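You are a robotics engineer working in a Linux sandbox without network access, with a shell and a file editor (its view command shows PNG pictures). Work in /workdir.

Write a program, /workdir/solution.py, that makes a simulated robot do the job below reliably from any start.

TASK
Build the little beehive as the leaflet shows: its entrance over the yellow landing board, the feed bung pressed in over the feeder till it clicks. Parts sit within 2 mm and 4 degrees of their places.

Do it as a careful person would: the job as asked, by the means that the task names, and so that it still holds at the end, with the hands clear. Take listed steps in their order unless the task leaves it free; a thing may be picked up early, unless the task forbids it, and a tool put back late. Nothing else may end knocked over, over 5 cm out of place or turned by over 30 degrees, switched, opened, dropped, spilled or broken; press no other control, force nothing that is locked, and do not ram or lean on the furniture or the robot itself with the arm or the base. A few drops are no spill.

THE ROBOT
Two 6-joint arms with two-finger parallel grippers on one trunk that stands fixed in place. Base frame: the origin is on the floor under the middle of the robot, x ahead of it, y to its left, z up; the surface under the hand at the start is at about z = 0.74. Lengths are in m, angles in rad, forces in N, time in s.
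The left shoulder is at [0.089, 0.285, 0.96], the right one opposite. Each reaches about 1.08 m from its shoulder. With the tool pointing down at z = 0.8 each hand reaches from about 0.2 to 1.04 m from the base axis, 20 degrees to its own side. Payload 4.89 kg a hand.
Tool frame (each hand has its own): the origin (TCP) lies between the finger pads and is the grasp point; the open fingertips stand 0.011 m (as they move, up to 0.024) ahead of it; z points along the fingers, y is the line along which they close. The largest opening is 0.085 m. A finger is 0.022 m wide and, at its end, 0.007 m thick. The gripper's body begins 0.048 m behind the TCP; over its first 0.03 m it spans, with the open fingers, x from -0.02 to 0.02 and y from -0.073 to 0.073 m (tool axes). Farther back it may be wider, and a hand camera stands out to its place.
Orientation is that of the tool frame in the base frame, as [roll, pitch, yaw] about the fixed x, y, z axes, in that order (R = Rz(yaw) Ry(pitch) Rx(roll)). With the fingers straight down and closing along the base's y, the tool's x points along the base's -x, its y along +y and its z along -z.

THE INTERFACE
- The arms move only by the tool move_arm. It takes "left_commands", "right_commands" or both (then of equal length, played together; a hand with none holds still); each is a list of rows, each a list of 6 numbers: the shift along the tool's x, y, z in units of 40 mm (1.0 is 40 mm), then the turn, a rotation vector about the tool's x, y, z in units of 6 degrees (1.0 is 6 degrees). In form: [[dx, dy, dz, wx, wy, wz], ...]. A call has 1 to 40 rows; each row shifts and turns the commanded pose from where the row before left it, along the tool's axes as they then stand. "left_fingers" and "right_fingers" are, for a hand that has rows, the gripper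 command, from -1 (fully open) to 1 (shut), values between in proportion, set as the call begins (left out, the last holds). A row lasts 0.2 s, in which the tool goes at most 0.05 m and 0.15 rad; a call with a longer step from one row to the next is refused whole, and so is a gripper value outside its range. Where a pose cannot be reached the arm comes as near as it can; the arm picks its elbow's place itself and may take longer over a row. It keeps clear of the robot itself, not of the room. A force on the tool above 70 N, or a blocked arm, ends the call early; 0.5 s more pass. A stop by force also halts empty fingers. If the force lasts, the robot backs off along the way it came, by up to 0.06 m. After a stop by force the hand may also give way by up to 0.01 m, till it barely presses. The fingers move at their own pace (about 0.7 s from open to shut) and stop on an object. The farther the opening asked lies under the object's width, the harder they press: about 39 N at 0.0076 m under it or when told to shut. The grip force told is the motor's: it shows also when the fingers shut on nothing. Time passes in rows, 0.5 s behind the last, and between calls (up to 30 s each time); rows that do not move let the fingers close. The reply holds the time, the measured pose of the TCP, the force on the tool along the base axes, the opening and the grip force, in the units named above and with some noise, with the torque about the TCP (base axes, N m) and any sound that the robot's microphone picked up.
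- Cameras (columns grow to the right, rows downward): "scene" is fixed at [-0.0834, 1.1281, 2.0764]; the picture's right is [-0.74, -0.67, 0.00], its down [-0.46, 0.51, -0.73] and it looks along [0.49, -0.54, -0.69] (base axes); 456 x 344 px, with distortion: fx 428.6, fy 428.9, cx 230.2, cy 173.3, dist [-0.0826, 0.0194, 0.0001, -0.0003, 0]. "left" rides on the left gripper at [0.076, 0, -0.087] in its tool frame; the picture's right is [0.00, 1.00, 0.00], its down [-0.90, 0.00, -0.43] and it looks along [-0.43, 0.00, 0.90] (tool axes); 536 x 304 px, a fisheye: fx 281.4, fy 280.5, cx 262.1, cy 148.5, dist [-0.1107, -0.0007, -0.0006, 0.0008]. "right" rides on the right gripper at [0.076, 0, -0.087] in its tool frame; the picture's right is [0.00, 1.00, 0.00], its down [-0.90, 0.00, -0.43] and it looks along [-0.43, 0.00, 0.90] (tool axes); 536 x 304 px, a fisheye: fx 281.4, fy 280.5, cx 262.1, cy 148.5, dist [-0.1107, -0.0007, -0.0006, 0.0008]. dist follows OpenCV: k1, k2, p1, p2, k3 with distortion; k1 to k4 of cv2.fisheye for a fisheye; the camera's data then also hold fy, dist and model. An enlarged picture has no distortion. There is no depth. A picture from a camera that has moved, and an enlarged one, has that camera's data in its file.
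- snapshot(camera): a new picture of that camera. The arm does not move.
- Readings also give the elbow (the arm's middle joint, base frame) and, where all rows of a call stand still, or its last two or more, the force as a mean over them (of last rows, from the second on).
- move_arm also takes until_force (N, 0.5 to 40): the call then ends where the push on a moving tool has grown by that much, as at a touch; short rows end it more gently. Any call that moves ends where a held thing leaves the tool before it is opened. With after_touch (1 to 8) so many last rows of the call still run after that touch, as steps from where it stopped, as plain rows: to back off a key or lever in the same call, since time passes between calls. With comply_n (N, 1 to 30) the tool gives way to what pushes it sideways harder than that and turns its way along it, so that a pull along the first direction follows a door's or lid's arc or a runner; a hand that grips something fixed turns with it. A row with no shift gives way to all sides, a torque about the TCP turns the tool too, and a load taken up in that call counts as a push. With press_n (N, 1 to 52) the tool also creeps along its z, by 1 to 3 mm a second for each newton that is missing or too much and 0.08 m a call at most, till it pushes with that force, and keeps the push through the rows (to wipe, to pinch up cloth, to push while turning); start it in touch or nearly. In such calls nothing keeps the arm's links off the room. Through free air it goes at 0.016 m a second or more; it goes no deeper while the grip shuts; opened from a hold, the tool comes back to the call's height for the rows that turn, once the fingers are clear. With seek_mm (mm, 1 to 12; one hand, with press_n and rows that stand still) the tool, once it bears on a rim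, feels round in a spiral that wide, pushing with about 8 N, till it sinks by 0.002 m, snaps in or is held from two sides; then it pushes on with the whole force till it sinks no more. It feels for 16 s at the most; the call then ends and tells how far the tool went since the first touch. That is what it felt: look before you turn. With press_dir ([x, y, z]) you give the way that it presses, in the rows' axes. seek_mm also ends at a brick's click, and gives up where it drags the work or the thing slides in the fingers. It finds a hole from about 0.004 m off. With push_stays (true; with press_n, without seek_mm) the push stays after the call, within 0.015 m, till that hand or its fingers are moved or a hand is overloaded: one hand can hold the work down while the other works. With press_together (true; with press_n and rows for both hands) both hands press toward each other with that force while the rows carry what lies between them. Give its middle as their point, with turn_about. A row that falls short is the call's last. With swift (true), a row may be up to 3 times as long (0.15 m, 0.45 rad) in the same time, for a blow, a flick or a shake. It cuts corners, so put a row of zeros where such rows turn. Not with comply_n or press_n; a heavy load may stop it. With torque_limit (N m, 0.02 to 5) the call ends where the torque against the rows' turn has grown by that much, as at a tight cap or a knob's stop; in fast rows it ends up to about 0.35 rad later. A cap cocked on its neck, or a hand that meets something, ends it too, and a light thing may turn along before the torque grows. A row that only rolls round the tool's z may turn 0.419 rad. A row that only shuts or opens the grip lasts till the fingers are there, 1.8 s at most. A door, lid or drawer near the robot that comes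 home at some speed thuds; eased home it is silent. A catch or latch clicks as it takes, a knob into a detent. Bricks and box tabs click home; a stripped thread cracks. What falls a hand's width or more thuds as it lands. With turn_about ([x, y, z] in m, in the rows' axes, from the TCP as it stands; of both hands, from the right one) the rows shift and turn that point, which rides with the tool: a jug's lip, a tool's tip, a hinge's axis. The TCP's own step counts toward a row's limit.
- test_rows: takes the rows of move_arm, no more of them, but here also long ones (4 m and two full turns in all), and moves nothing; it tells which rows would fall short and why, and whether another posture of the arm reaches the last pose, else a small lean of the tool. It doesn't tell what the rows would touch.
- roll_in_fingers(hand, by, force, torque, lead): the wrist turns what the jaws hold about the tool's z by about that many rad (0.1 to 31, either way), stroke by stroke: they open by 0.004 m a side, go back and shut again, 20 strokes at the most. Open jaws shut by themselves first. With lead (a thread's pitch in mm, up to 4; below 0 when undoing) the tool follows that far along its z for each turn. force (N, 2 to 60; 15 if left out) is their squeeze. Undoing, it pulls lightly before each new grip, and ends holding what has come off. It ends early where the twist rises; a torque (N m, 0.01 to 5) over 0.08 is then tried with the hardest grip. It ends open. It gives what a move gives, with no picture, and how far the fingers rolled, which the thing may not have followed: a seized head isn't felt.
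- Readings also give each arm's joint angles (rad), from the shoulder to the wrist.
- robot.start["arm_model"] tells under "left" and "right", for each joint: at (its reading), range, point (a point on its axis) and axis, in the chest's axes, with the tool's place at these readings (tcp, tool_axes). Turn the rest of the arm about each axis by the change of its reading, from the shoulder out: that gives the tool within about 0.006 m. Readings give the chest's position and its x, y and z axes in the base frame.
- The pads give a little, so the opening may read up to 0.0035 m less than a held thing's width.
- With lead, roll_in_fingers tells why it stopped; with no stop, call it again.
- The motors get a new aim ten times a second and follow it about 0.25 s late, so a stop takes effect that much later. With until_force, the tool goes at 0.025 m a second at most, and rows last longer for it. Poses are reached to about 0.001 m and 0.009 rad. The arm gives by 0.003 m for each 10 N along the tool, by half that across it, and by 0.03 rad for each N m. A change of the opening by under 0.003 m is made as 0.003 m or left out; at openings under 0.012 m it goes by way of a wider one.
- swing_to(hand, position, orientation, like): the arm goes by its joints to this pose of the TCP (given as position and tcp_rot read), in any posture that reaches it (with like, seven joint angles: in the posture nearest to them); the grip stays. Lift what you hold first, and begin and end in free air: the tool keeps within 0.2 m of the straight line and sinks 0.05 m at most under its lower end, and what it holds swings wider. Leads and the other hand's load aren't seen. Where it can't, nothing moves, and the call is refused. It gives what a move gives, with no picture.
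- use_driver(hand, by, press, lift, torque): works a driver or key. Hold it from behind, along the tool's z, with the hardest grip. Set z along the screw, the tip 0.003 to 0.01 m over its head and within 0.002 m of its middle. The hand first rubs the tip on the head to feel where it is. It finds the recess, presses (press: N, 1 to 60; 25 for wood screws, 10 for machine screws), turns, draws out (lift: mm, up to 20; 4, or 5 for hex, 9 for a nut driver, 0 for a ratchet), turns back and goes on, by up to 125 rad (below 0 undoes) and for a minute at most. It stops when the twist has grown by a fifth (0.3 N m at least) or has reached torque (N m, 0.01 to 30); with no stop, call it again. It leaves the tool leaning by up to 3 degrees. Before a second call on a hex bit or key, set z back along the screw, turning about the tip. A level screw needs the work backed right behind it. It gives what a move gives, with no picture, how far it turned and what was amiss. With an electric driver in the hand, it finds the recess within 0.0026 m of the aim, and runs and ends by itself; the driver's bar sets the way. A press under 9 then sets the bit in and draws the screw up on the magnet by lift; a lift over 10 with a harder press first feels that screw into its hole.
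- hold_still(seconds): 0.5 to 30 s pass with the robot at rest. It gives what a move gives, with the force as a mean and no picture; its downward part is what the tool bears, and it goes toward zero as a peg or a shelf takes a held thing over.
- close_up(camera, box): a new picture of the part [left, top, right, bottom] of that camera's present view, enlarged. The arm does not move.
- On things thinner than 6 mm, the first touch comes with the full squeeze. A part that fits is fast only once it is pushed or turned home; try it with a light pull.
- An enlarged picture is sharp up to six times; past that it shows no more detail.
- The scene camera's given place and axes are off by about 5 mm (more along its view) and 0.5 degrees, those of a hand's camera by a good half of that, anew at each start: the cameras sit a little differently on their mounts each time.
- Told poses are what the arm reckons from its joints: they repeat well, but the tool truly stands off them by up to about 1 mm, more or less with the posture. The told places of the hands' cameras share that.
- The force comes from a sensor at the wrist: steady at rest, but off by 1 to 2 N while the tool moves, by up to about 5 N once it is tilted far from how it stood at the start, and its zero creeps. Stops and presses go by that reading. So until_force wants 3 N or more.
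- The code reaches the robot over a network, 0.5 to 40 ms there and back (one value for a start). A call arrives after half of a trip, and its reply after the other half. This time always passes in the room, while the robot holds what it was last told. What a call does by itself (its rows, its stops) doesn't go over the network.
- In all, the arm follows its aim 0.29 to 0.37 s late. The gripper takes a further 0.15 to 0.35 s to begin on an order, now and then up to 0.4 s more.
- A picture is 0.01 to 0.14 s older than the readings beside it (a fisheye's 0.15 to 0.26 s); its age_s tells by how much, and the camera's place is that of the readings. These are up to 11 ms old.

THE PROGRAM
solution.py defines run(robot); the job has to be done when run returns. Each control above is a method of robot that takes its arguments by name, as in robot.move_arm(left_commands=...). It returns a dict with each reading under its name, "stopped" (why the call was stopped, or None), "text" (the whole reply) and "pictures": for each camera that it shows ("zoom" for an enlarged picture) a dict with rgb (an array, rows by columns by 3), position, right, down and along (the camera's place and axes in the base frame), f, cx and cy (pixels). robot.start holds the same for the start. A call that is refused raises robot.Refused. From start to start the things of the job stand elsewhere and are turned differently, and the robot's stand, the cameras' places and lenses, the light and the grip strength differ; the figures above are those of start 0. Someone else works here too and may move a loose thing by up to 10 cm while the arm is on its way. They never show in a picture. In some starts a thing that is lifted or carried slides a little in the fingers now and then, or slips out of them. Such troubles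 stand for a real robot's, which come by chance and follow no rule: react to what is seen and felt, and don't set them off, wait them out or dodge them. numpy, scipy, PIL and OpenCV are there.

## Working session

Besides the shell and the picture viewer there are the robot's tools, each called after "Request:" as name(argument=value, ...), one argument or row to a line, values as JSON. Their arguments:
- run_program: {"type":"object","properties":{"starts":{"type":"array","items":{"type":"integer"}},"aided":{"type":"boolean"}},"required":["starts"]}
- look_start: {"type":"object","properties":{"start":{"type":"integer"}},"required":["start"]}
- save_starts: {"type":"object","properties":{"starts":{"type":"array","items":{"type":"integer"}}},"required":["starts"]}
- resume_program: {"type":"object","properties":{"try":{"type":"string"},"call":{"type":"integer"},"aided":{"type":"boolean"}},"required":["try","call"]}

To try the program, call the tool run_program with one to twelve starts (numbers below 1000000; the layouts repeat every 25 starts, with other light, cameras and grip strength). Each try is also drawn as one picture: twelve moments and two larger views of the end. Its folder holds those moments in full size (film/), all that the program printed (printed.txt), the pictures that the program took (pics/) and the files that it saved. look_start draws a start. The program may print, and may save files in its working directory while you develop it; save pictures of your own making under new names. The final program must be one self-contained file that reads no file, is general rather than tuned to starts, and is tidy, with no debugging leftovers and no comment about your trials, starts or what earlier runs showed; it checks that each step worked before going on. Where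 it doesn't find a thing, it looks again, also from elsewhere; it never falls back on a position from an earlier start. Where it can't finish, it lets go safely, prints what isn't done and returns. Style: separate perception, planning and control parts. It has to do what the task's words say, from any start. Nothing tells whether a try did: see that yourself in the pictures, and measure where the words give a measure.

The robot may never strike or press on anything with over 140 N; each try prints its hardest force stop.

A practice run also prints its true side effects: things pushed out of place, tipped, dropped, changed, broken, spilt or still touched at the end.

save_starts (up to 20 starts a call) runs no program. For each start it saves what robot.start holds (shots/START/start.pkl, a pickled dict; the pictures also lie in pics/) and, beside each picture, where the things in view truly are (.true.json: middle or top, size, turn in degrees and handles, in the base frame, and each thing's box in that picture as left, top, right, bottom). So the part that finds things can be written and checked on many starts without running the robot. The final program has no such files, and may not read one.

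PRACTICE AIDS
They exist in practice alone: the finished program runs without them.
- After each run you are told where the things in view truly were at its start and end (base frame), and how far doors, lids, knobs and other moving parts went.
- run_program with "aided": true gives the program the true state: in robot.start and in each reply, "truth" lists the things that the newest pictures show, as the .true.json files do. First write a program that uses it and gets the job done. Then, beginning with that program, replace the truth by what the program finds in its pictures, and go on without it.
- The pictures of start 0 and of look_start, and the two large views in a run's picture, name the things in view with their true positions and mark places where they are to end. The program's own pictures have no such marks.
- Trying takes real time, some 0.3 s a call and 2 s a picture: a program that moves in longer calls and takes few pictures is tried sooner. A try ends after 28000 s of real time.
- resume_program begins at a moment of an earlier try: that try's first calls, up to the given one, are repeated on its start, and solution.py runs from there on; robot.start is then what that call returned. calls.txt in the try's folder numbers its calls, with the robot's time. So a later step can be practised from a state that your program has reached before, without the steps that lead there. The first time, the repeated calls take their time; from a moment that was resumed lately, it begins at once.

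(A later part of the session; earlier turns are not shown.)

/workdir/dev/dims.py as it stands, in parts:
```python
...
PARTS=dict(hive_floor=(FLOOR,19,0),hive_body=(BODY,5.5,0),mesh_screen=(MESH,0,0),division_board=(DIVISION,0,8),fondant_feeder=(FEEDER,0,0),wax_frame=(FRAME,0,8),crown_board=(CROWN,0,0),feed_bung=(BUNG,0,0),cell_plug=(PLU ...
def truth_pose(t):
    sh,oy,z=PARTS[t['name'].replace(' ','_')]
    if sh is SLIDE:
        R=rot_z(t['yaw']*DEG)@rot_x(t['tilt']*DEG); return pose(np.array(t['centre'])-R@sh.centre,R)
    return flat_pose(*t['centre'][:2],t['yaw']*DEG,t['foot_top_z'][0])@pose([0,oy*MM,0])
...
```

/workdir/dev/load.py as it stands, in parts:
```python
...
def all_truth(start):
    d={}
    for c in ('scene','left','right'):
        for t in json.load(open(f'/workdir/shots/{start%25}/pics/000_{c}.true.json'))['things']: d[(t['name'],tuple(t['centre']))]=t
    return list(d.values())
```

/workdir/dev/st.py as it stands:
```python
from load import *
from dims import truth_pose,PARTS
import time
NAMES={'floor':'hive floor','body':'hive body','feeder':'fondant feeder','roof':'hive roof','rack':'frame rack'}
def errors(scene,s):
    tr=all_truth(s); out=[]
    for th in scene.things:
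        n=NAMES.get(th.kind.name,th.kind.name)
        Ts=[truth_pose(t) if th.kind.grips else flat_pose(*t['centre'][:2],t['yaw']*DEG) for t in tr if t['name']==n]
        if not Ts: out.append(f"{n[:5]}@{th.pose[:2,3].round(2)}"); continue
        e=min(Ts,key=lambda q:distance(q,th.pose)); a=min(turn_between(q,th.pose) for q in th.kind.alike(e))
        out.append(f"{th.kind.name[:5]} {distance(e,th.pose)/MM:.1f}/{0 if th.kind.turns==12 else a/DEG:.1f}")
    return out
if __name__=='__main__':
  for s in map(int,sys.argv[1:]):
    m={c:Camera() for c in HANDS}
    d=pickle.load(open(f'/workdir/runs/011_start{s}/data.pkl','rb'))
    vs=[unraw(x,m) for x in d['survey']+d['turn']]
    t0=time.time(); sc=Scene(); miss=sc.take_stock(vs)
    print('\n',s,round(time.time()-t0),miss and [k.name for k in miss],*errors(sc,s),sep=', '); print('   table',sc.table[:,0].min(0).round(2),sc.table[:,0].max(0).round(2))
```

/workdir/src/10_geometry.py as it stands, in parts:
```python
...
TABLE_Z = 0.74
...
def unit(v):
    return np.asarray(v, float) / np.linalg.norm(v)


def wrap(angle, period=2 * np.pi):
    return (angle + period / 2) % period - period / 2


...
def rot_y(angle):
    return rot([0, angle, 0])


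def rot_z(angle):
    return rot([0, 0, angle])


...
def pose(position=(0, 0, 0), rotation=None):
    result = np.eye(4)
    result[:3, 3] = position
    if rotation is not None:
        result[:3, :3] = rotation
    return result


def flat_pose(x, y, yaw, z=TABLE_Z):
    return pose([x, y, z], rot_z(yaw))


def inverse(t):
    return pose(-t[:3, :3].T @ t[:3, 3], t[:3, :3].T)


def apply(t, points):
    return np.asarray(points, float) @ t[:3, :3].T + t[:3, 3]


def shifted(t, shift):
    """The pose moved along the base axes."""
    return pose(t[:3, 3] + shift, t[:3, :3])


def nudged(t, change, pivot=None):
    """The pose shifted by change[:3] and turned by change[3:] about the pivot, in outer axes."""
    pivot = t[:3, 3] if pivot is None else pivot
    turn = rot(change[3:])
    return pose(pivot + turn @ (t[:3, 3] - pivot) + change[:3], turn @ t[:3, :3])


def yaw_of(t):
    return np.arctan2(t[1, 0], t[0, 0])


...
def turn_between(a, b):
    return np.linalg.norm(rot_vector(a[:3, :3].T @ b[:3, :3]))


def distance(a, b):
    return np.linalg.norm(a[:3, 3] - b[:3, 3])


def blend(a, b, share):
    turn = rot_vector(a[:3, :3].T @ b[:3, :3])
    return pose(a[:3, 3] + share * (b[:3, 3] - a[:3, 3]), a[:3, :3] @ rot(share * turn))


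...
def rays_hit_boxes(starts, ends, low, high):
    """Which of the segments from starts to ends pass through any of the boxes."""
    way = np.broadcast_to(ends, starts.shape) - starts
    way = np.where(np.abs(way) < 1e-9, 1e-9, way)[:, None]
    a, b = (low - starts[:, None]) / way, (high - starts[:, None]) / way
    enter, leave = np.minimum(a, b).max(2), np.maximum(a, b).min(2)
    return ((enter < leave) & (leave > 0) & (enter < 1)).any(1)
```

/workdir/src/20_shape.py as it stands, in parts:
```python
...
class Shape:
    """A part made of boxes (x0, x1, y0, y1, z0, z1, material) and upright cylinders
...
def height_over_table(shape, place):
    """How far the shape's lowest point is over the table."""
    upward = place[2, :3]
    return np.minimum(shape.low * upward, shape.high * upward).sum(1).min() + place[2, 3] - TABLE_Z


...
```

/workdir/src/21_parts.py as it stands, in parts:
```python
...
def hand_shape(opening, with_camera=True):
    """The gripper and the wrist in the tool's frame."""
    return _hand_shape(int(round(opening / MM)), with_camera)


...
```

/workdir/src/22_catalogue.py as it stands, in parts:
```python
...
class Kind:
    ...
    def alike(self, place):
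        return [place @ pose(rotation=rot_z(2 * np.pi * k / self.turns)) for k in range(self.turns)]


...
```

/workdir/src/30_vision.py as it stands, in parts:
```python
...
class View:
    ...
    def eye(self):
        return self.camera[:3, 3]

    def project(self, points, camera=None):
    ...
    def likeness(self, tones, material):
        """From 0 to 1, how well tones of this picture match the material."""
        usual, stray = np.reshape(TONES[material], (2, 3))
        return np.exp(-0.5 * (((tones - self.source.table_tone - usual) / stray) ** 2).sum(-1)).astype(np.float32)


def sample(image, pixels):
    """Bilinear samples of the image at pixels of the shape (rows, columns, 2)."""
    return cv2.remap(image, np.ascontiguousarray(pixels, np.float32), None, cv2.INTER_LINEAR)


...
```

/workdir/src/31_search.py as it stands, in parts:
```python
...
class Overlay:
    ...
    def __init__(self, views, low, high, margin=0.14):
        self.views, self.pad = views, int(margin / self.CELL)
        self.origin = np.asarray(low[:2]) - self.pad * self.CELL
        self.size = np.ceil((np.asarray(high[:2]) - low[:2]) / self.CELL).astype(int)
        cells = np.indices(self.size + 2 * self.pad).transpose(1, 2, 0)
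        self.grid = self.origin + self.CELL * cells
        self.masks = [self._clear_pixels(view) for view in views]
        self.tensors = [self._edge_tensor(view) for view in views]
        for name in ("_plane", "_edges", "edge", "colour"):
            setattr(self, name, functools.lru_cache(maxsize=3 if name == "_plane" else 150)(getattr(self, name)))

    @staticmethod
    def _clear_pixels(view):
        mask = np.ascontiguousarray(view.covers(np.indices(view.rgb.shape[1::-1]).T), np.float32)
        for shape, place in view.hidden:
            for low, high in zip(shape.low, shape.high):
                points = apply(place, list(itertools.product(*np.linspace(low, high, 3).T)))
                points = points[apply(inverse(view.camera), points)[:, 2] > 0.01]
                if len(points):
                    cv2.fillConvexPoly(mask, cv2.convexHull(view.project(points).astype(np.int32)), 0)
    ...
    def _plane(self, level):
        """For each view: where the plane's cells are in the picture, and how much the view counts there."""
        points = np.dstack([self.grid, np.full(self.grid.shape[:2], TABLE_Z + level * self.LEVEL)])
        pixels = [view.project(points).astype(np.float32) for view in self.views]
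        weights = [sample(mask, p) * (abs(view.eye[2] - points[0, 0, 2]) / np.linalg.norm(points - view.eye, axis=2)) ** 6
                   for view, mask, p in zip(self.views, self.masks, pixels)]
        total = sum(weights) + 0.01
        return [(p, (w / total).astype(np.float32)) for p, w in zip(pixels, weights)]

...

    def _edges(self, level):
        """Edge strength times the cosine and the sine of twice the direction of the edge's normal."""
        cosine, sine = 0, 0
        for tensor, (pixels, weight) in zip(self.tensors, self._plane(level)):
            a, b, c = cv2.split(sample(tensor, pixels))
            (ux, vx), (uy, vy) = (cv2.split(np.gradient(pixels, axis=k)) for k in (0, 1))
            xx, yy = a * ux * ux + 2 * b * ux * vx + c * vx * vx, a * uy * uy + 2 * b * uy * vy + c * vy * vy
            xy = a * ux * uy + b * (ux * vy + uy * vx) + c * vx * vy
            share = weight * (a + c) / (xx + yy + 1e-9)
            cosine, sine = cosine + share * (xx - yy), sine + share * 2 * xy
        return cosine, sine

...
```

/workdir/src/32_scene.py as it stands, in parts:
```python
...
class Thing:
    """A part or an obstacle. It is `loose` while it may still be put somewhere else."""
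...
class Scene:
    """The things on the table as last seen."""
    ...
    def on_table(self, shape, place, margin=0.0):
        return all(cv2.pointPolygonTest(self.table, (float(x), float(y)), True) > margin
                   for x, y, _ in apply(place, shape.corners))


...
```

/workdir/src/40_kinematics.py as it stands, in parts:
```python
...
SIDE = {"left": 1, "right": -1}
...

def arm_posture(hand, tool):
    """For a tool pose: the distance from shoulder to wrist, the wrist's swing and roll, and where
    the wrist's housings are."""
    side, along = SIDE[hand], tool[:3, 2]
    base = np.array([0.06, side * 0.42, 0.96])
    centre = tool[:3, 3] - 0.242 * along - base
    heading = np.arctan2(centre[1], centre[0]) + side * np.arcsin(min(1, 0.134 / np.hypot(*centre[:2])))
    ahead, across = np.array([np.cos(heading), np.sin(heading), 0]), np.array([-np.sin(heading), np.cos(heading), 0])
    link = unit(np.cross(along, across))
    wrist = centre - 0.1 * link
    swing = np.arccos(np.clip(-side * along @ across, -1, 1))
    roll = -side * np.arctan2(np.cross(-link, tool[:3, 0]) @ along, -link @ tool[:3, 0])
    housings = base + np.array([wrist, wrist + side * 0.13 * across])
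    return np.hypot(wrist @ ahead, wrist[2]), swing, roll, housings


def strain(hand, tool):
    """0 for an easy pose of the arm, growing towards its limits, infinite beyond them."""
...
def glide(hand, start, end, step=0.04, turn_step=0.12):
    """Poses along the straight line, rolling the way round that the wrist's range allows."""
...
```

```bash
cd /workdir; python3 - <<'E'
s=open('src/31_search.py').read()
s=s.replace('''        self.size = np.ceil((np.asarray(high[:2]) - low[:2]) / self.CELL).astype(int)
        cells = np.indices(self.size + 2 * self.pad).transpose(1, 2, 0)
        self.grid = self.origin + self.CELL * cells
''','''        quarter = np.ceil(((np.asarray(high[:2]) - low[:2]) / self.CELL + 2 * self.pad) / 4).astype(int)
        self.size = 4 * quarter - 2 * self.pad
        self.grid = self.origin + self.CELL * np.indices(4 * quarter).transpose(1, 2, 0)
        self.coarse_grid = self.origin + self.CELL * (4 * np.indices(quarter).transpose(1, 2, 0) + 1.5)
''')
a=s.index('        for name in ("_plane"'); b=s.index('    @staticmethod')
s=s[:a]+'''        for name, kept in (("_plane", 4), ("_likeness", 6), ("_edges", 40), ("edge", 150), ("colour", 60)):
            setattr(self, name, functools.lru_cache(maxsize=kept)(getattr(self, name)))

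'''+s[b:]
a=s.index('        points = np.dstack([self.grid'); b=s.index('    def _edges(')
s=s[:a]+'''        height = TABLE_Z + level * self.LEVEL
        points = np.dstack([self.coarse_grid, np.full(self.coarse_grid.shape[:2], height)])
        pixels, weights = [], []
        for view, mask in zip(self.views, self.masks):
            steepness = abs(view.eye[2] - height) / np.linalg.norm(points - view.eye, axis=2)
            pixels.append(cv2.resize(view.project(points).astype(np.float32), None, fx=4, fy=4))
            weights.append(sample(mask, pixels[-1]) * cv2.resize(steepness.astype(np.float32) ** 6, None, fx=4, fy=4))
        total = sum(weights) + 0.01
        return [(p, w / total) for p, w in zip(pixels, weights)]

    def _likeness(self, material):
        return [view.likeness(view.tones, material) for view in self.views]

    def colour(self, level, material):
        return sum(weight * sample(image, pixels) for image, (pixels, weight) in zip(self._likeness(material), self._plane(level)))

'''+s[b:]
open('src/31_search.py','w').write(s)
s=open('src/30_vision.py').read()
s=s.replace('''        return np.exp(-0.5 * (((tones - self.source.table_tone - usual) / stray) ** 2).sum(-1)).astype(np.float32)''','''        off = (tones - np.float32(self.source.table_tone + usual)) / np.float32(stray)
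        return np.exp(np.square(off) @ np.full(3, -0.5, np.float32))''')
open('src/30_vision.py','w').write(s)
s=open('src/10_geometry.py').read()
a=s.index('    way = np.broadcast_to'); 
s=s[:a]+'''    way = np.broadcast_to(ends, starts.shape) - starts
    way = np.where(np.abs(way) < 1e-9, 1e-9, way)
    enter, leave = 0.0, 1.0
    for k in range(3):
        a, b = ((side[:, k, None] - starts[:, k]) / way[:, k] for side in (low, high))
        enter, leave = np.maximum(enter, np.minimum(a, b)), np.minimum(leave, np.maximum(a, b))
    return (enter < leave).any(0)


'''
open('src/10_geometry.py','w').write(s)
E
cd dev; python3 st.py 15 17 | cut -c1-350
```

```text
body 0.35; roof 0.37; floor 0.46; crown board 0.42; feeder 0.27; mesh screen 0.52; feed bung 0.23; cell plug 0.29; entrance slide 0.38; bung block 0.35; 
, 15, 28, [], rack 0.7/0.2, divis 0.4/0.2, wax f 0.7/0.2, wax f 0.9/0.2, wax f 0.9/0.2, body 0.1/0.1, roof 0.8/0.0, floor 1.0/0.4, crown 1.0/0.0, feede 1.0/0.2, mesh  0.8/0.4, feed  0.7/0.0, cell  0.9/0.0, entra 2.8/1.5, bung  0.9/0.3, leafl@[ 1.05 -0.4 ]
   table [ 0.64 -0.67] [1.29 0.56]
body 0.33; roof 0.5; floor 0.42; crown board 0.43; feeder 0.35; mesh screen 0.48; feed bung 0.4; cell plug 0.26; entrance slide 0.5; bung block 0.49; 
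, 17, 28, [], rack 0.3/0.2, divis 0.3/0.2, wax f 0.7/0.2, wax f 0.6/0.2, wax f 1.1/0.2, body 2.1/0.3, roof 1.4/0.1, floor 0.7/0.3, crown 1.4/0.0, feede 0.6/0.1, mesh  1.1/0.3, feed  1.7/0.0, cell  1.2/0.0, entra 2.1/2.4, bung  1.6/0.4, leafl@[ 1.01 -0.38]
   table [ 0.58 -0.68] [1.24 0.56]
```

```bash
cd /workdir; cat >> src/40_kinematics.py <<'E'
def arm_base(hand):
    return np.array([0.06, SIDE[hand] * 0.42, 0.96])


def inward(hand, point):
    """The level direction from the point to the arm's base."""
    return unit((arm_base(hand) - point) * [1, 1, 0])


def backed(tool, length):
    """The tool pose drawn back along the fingers."""
    return tool @ pose([0, 0, -length])


E
python3 - <<'E'
s=open('/workdir/src/40_kinematics.py').read()
a=s.index('def arm_base'); b=s.index('def inward')
base=s[a:b]; s=s[:a]+s[b:]
s=s.replace('def arm_posture',base+'def arm_posture').replace("base = np.array([0.06, side * 0.42, 0.96])","base = arm_base(hand)")
open('/workdir/src/40_kinematics.py','w').write(s)
E
cat > src/41_planner.py <<'E'
WRIST_HOUSING = Shape([(-55, 55, -55, 55, -55, 55, "hand")])
HIVE_SPACE = Shape([(-97, 97, -67, 67, 0, 160, "wood"), (-91.5, -7.5, -105, -67, 0, 100, "wood")])
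LET_GO = 4 * MM
LIFT_OFF = 25 * MM


@dataclasses.dataclass
class Move:
    """Taking a thing with a hand and a grip, and letting go of it `drop` above the goal."""
    hand: str
    grip: Grip
    goal: np.ndarray
    cost: float
    drop: float = 0.0


class Planner:
    """Chooses grips, places and paths that the arms reach and that touch nothing in the scene."""

    def __init__(self, scene):
        self.scene = scene
        self.site = None

    def clearance(self, shape, place, without=None, enough=0.03):
        return min([gap(other.shape, other.pose, shape, place, enough) for other in self.scene.things
                    if other is not without], default=1.0)

    def hand_clearance(self, hand, tool, opening, without=None):
        housings = [self.clearance(WRIST_HOUSING, pose(point)) for point in arm_posture(hand, tool)[3]]
        return min(self.clearance(hand_shape(opening), tool, without), *housings)

    def access(self, hand, thing, place, grip, opening, rise=LIFT_OFF):
        """The cost of holding the thing at the place: of reaching it, and of moving straight up from there."""
        tool = place @ grip.tool
        cost = max(strain(hand, tool), strain(hand, shifted(tool, rise * UP)), strain(hand, backed(tool, 0.08)))
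        shut, opened = hand_shape(grip.width), hand_shape(opening)
        if (cost == np.inf or min(height_over_table(shape, tool) for shape in (shut, opened)) < 1.5 * MM
                or gap(thing.shape, place, opened, tool) < 0 or gap(thing.shape, place, shut, tool) < -MM):
            return np.inf
        least = np.inf
        for check, width in [(backed(tool, d), opening) for d in (0, 0.015, 0.035, 0.07)] + [(shifted(tool, rise * UP), grip.width)]:
            least = min(least, self.hand_clearance(hand, check, width, thing))
            if least < 0.8 * MM:
                return np.inf
        return cost + 2 * max(0, 1 - least / (8 * MM))

    def pickups(self, thing, balanced=True):
        """The hands and grips that can take the thing where it is, with their costs."""
        options = [(grip.cost + self.access(hand, thing, thing.pose, grip, grip.opening, LIFT_OFF if balanced else 0), hand, grip)
                   for hand in HANDS for grip in thing.kind.grips if grip.balanced or not balanced]
        return sorted((option for option in options if option[0] < np.inf), key=lambda option: option[0])

    def put_down(self, hand, thing, grip, goals, step=None):
        """The best way to put the thing, held in the grip, at one of the goals; None if there is none."""
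        depth, most = (step.depth * MM + 0.01, step.drop * MM) if step else (LIFT_OFF, 0)
        for drop in np.arange(0, most + 1e-6, MM):
            costs = [self.access(hand, thing, shifted(goal, drop * UP), grip, grip.width + LET_GO, depth - drop)
                     + 0.2 * turn_between(thing.pose, goal) for goal in goals]
            if min(costs) < np.inf:
                return Move(hand, grip, goals[int(np.argmin(costs))], min(costs) + 100 * drop, drop)
        return None

    def transfer(self, thing, goals, step=None, pickups=None):
        """The best way for one hand to bring the thing to one of the goals; None if there is none."""
        best = None
        for cost, hand, grip in self.pickups(thing) if pickups is None else pickups:
            if best and cost >= best.cost:
                break
            move = self.put_down(hand, thing, grip, goals, step)
            if move and (not best or cost + move.cost < best.cost):
                best = dataclasses.replace(move, cost=cost + move.cost)
        return best

    def route(self, hand, start, end, opening, load=None, in_hand=None):
        """Waypoints of a low, clear path from start to end; None if there is none."""
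        def is_clear(a, b, margin):
            for tool in [a] + glide(hand, a, b, 0.02, 0.1):
                if strain(hand, tool) == np.inf or self.hand_clearance(hand, tool, opening, load) < margin:
                    return False
                if load and min(self.clearance(load.shape, tool @ in_hand, load),
                                height_over_table(load.shape, tool @ in_hand)) < margin:
                    return False
            return True

        def above(tool, rise):
            for pull in (0, 0.02, 0.04, 0.07, 0.1):
                top = shifted(tool, rise * UP + pull * inward(hand, tool[:3, 3]))
                if strain(hand, top) < np.inf and (pull == 0 or is_clear(tool, top, 2 * MM)):
                    return top
            return None

        rises = (0, 0.02, 0.045, 0.075, 0.11, 0.15, 0.2)
        firsts, lasts = ([(rise, above(tool, rise)) for rise in rises] for tool in (start, end))
        for margin in (15 * MM, 6 * MM):
            firsts_clear, lasts_clear = ([(rise, top) for rise, top in tops if top is not None and is_clear(top, top, margin)]
                                         for tops in (firsts, lasts))
            for (_, a), (_, b) in sorted(itertools.product(firsts_clear, lasts_clear), key=lambda pair: pair[0][0] + pair[1][0]):
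                middle = blend(a, b, 0.5)
                for via in ([], [shifted(middle, 0.08 * inward(hand, middle[:3, 3]))]):
                    if all(is_clear(p, q, margin) for p, q in zip([a] + via, via + [b])):
                        return [a] + via + [b, end]
        return None

    def choose_site(self):
        """Where to build: a place that both arms reach easily and from which little has to be cleared."""
        floor = self.scene.of(HIVE_FLOOR)[0]
        key_points = np.array([(-62, 0, 0), (65, 0, 0), (-49.5, -90, 0), (0, 61, 0), (0, -61, 0)]) * MM
        places = [flat_pose(x, y, yaw * DEG) for x in np.arange(0.68, 0.87, 0.02) for y in np.arange(-0.14, 0.17, 0.02)
                  for yaw in range(0, 360, 15)]
        options = []
        for place in [floor.pose] + places:
            farthest = max(np.linalg.norm((apply(place, key_points) - arm_base(hand))[:, :2], axis=1).max() for hand in HANDS)
            if farthest < 0.9 and (place is floor.pose or self.scene.on_table(FLOOR, place, 5 * MM)):
                cost = (max(0, farthest - 0.83) / 0.05) ** 2 + 0.3 * turn_between(place, floor.pose)
                options.append((cost + (-2 if place is floor.pose else 0) + self._crowding(place, floor), place))
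        pickups, best = self.pickups(floor), (np.inf, None)
        for cost, place in sorted(options, key=lambda option: option[0])[:60]:
            if cost < best[0] and place is not floor.pose:
                cost += min([c + strain(hand, place @ grip.tool) for c, hand, grip in pickups], default=np.inf) / 2
            best = min(best, (cost, place), key=lambda option: option[0])
        return best[1]

    def _crowding(self, site, floor):
        cost = 0.0
        for other in self.scene.things:
            apart = gap(other.shape, other.pose, HIVE_SPACE, site) if other is not floor else 1.0
            if apart >= self.room_needed(other):
                cost += 0.7 * max(0, 1 - apart / 0.05)
            elif not other.loose or other.kind in (WAX_FRAME, DIVISION_BOARD):
                return np.inf
            else:
                cost += 3 if other.kind in (MESH_SCREEN, FONDANT_FEEDER) else 6
        return cost

    @staticmethod
    def room_needed(thing):
        """How far the thing has to be from the hive, for the hive to be built and the thing to be taken."""
        return 35 * MM if thing.shape.radius < 0.05 else 14 * MM

    def in_the_way(self):
        return [thing for thing in self.scene.things if thing.loose and thing.kind is not HIVE_FLOOR
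                and gap(thing.shape, thing.pose, HIVE_SPACE, self.site) < self.room_needed(thing) - 3 * MM]

    def spots(self, thing):
        """Free places on the table for the thing, the handiest first."""
        options = []
        level = nudged(thing.pose, np.zeros(6))
        level[:2, 3] -= apply(level, thing.shape.centre)[:2]
        for x, y in itertools.product(np.arange(0.62, 0.96, 0.025), np.arange(-0.6, 0.61, 0.025)):
            for yaw in np.arange(0, 2 * np.pi / thing.kind.turns - 1e-6, np.pi / 4):
                place = flat_pose(x, y, yaw, 0) @ level
                reach = min(np.linalg.norm((place[:3, 3] - arm_base(hand))[:2]) for hand in HANDS)
                options.append((2 * distance(place, thing.pose) + (max(0, reach - 0.8) / 0.05) ** 2 + 0.1 * abs(wrap(yaw)), place))
        for room in (40 * MM, 20 * MM):
            for _, place in sorted(options, key=lambda option: option[0]):
                if (self.scene.on_table(thing.shape, place, 10 * MM) and self.clearance(thing.shape, place, thing, room) > room
                        and (self.site is None or gap(thing.shape, place, HIVE_SPACE, self.site) > room + 15 * MM)):
                    yield place

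    def set_aside(self, thing, then=None):
        """A move that puts the thing on a free spot at which `then` holds; None if there is none."""
        pickups, origin = self.pickups(thing), thing.pose
        for spot in itertools.islice(self.spots(thing), 150 if pickups else 0):
            move = self.transfer(thing, [spot], pickups=pickups)
            if move and self._holds_at(thing, spot, then or (lambda: self.pickups(thing))):
                return move
        return None

    @staticmethod
    def _holds_at(thing, place, condition):
        origin, thing.pose = thing.pose, place
        try:
            return bool(condition())
        finally:
            thing.pose = origin

    def drag(self, thing):
        """A straight pull over the table that brings a far thing to where it can be lifted; None if there is none."""
        best = None
        pickups = self.pickups(thing, balanced=False)
        for side, heading in itertools.product(HANDS, np.arange(-60, 61, 15) * DEG):
            way = rot_z(heading) @ inward(side, thing.pose[:3, 3])
            least = min(8 * MM, self.clearance(thing.shape, thing.pose, thing) - MM)
            for length in np.arange(0.02, 0.21, 0.02):
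                goal = shifted(thing.pose, length * way)
                if self.clearance(thing.shape, goal, thing) < least:
                    break
                lifting = self._lifting_cost(thing, goal) + 4 * length
                for cost, hand, grip in pickups[:4]:
                    if cost / 2 + lifting < (best.cost if best else np.inf):
                        if self.access(hand, thing, goal, grip, grip.opening, 0) < np.inf:
                            best = Move(hand, grip, goal, cost / 2 + lifting)
        return best

    def _lifting_cost(self, thing, place):
        return min(grip.cost + strain(hand, shifted(place @ grip.tool, 0.05 * UP))
                   for hand in HANDS for grip in thing.kind.grips if grip.balanced)

    def hand_over(self, thing, goals, step):
        """Two moves that meet in the air: one hand takes the thing, the other takes it over and puts it
        at a goal. None if there are none."""
        takings = self.pickups(thing)
        placings = [self.put_down(hand, thing, grip, goals, step) for hand in HANDS for grip in thing.kind.grips if grip.balanced]
        pairs = [(cost + second.cost + second.grip.cost, hand, grip, second)
                 for cost, hand, grip in takings for second in placings if second and second.hand != hand]
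        best = (np.inf, None)
        for cost, hand, grip, second in sorted(pairs, key=lambda pair: pair[0]):
            if cost >= best[0]:
                break
            if gap(hand_shape(grip.opening), grip.tool, hand_shape(second.grip.opening), second.grip.tool) > 5 * MM:
                effort, place = self.meeting_place(hand, grip, second.grip, thing)
                if cost + effort < best[0]:
                    best = (cost + effort, (Move(hand, grip, place, cost + effort), second))
        return best[1]

    def meeting_place(self, giver, given, taken, thing):
        """The easiest pose of the thing at which both hands hold it, and its cost."""
        a, b = given.tool[:3, 2], taken.tool[:3, 2]
        if abs(a @ b) > 0.8:
            return np.inf, None
        down, across = unit(a + b), unit(a - b)
        own = np.c_[np.cross(across, down), across, down]
        toward = np.array([0, -SIDE[giver], 0])
        facing = np.c_[np.cross(toward, -UP), toward, -UP] @ own.T
        options = []
        for height, yaw, pitch in itertools.product((0.2, 0.28), (0, -20, 20), (0, -20)):
            rotation = rot_z(yaw * DEG) @ rot_y(pitch * DEG) @ facing
            place = pose(np.array([0.66, 0, TABLE_Z + height]) - rotation @ thing.shape.centre, rotation)
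            cost = height + 0.005 * (abs(yaw) + abs(pitch))
            for hand, grip in ((giver, given), (other_hand(giver), taken)):
                for tool in (place @ grip.tool, backed(place @ grip.tool, 0.08)):
                    cost += strain(hand, tool) / 4 if self.hand_clearance(hand, tool, grip.opening, thing) > 0.02 else np.inf
            options.append((cost, place))
        return min(options, key=lambda option: option[0])


def other_hand(hand):
    return HANDS[1 - HANDS.index(hand)]


E
cd dev; cat > pl.py <<'E'
from load import *
from dims import truth_pose,PARTS
import time
KN={'hive floor':HIVE_FLOOR,'hive body':HIVE_BODY,'mesh screen':MESH_SCREEN,'fondant feeder':FONDANT_FEEDER,'wax frame':WAX_FRAME,'division board':DIVISION_BOARD,'crown board':CROWN_BOARD,'hive roof':HIVE_ROOF,'feed bung':FEED_BUNG,'cell plug':CELL_PLUG,'entrance slide':ENTRANCE_SLIDE,'bung block':BUNG_BLOCK,'frame rack':FRAME_RACK}
def scene_of(s):
    sc=Scene()
    for t in all_truth(s):
        if t['name'] in KN:
            k=KN[t['name']]; sc.things.append(Thing(k,truth_pose(t) if k.grips else flat_pose(*t['centre'][:2],t['yaw']*DEG)))
    c=np.vstack([apply(t.pose,t.shape.corners)[:,:2] for t in sc.things]); x0=c[:,0].min()-0.0
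    sc.table=cv2.convexHull(np.float32([[x0,-0.66],[x0,0.55],[1.25,0.55],[1.25,-0.66]]))
    r=sc.of(HIVE_ROOF)[0]
    sc.things.append(Thing(LEAFLET_STAND,flat_pose(apply(r.pose,r.shape.corners)[:,0].max()+0.025,-0.35,0)))
    return sc
def desc(m,th):
    t=th.pose@m.grip.tool
    return f"{m.hand[0]}{np.degrees(np.arccos(-t[2,2])):.0f}:{m.cost:.1f}"+(f"d{m.drop/MM:.0f}" if m.drop else '')
def do(P,th,m,tag,out,step=None):
    a=shifted(th.pose@m.grip.tool,LIFT_OFF*UP); b=shifted(m.goal@m.grip.tool,((step.depth*MM+0.008) if step else LIFT_OFF)*UP)
    r=P.route(m.hand,a,b,m.grip.width,th,inverse(m.grip.tool))
    out.append(f"{tag}{th.kind.name[:3]} {desc(m,th)}{'' if r else ' NOROUTE'}"); th.pose=m.goal
def sim(s):
    sc=scene_of(s); P=Planner(sc); out=[]
    miss=[k.name for k in KN.values() if not sc.of(k)]
    fl=sc.of(HIVE_FLOOR)[0]
    pk=P.pickups(fl)
    if not pk or pk[0][0]>2.5:
        m=P.drag(fl)
        if m: out.append(f'dragfloor {desc(m,fl)} {distance(m.goal,fl.pose)/MM:.0f}'); fl.pose=m.goal
        else: out.append('NODRAG floor')
    P.site=P.choose_site()
    if P.site is None: return out+['NOSITE']
    out.append(f"site {P.site[:2,3].round(2)} {yaw_of(P.site)/DEG:.0f}")
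    for th in P.in_the_way():
        m=P.set_aside(th)
        if m: do(P,th,m,'aside ',out); out[-1]+=str(th.pose[:2,3].round(2))
        else: out.append('NOASIDE '+th.kind.name); sc.things.remove(th)
    if P.site is not fl.pose:
        m=P.transfer(fl,[P.site])
        if m: do(P,fl,m,'',out)
        else: out.append('NOFLOOR'); fl.pose=P.site
    fl.loose=False
    for st in STEPS:
        c=[t for t in sc.of(st.kind) if t.loose]
        if not c: continue
        th=c[0]; goals=st.kind.alike(sc.of(st.host)[0].pose@pose(np.array(st.seat)*MM))
        m=P.transfer(th,goals,st)
        if (not m or m.cost>4) and st.kind in (HIVE_BODY,HIVE_ROOF):
            d=P.drag(th)
            if d: out.append(f'drag({m and round(m.cost,1)}) {desc(d,th)} {distance(d.goal,th.pose)/MM:.0f}'); th.pose=d.goal; m=P.transfer(th,goals,st)
            else: out.append('NODRAG')
        if not m and st.kind is ENTRANCE_SLIDE:
            h=P.hand_over(th,goals,st)
            if h: out.append('over '+desc(h[0],th)); th.pose=h[0].goal; m=h[1]
        if not m:
            a=P.set_aside(th,lambda:P.transfer(th,goals,st))
            if a: do(P,th,a,'stage ',out); m=P.transfer(th,goals,st)
        if m: do(P,th,m,'',out,st)
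        else: out.append('FAIL '+st.kind.name); th.pose=goals[0]
        th.loose=False
    return out+miss
if __name__=='__main__':
    for s in map(int,sys.argv[1:]):
        t0=time.time(); o=sim(s); print(s,f'{time.time()-t0:.0f}s',*o,sep=' | ',flush=True)
E
python3 pl.py 0 1 2 & python3 pl.py 15 17 19 > /tmp/o2; wait; cat /tmp/o2
```

```text
0 | 27s | site [0.72 0.08] -90 | aside fee l0:0.0[0.85 0.28] | flo l10:1.1 | mes r0:0.8 | bod l0:0.4 | over l17:2.0 | ent r50:0.6 | div l0:0.0 | fee l0:0.3 | wax l0:2.0d3 | wax l0:1.4 | wax l0:2.7d10 | cro l0:0.0 | fee r0:1.2 | cel l0:1.5 | roo r0:0.1
1 | 17s | site [0.74 0.06] 90 | NOASIDE mesh screen | aside fee r0:0.0[ 0.85 -0.45] | flo l0:0.6 | bod l0:0.9 | over l17:3.6 | ent r45:2.6 | div l0:0.0 | fee r10:0.8 | wax l0:2.0d3 | wax l0:1.4 | wax l0:2.7d10 | cro r0:1.0 | fee r15:1.7 | cel r0:1.1 | roo r15:0.7
2 | 23s | site [0.78 0.  ] -75 | aside fee r0:0.0[ 0.85 -0.55] | flo l10:0.6 | mes l0:0.6 | bod l15:1.2 | over l17:1.9 | ent r50:0.5 | div r15:0.5 | fee r0:0.6 | wax l0:2.2d3 | wax l0:1.4 | wax l0:2.8d10 | cro r0:0.1 | fee r0:1.2 | cel r0:1.3 | roo r0:0.7
15 | 26s | site [0.74 0.04] 0 | aside fee l0:0.0[0.67 0.45] | flo r10:0.5 | mes l0:0.7 | bod l15:1.0 | over l40:2.0 | ent r50:0.3 | div l0:0.3 | fee l0:0.3 | wax l0:2.3d3 | wax l0:1.6 | wax l0:3.0d10 | cro r0:0.3 | fee r15:1.6 | cel r0:1.1 | roo r0:0.3
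17 | 21s | site [0.7  0.04] -90 | aside fee l0:0.0[0.75 0.48] | flo r0:0.0 | mes l0:0.5 | drag(4.1) l30:1.8 140 | bod l15:0.7 | over l17:1.8 | ent r50:0.4 | div l0:0.1 | fee l0:0.5 | wax l0:2.1d3 | wax l0:1.5 | wax l0:2.8d10 | cro r0:0.0 | fee r0:1.2 | cel r0:1.1 | roo r0:0.0
19 | 21s | site [0.76 0.  ] 0 | aside mes r0:0.0[ 0.87 -0.5 ] | aside fee l0:0.0[0.7  0.43] | flo r0:0.9 | mes r0:0.8 | drag(None) l30:1.6 200 | bod l0:1.3 | over l17:2.2 | ent r50:0.7 | div l0:0.6 | fee l10:0.4 | wax l0:2.3d3 | wax l0:1.7 | wax l0:3.0d10 | cro r0:0.3 | fee r15:1.6 | cel r0:1.2 | roo r15:0.5
```

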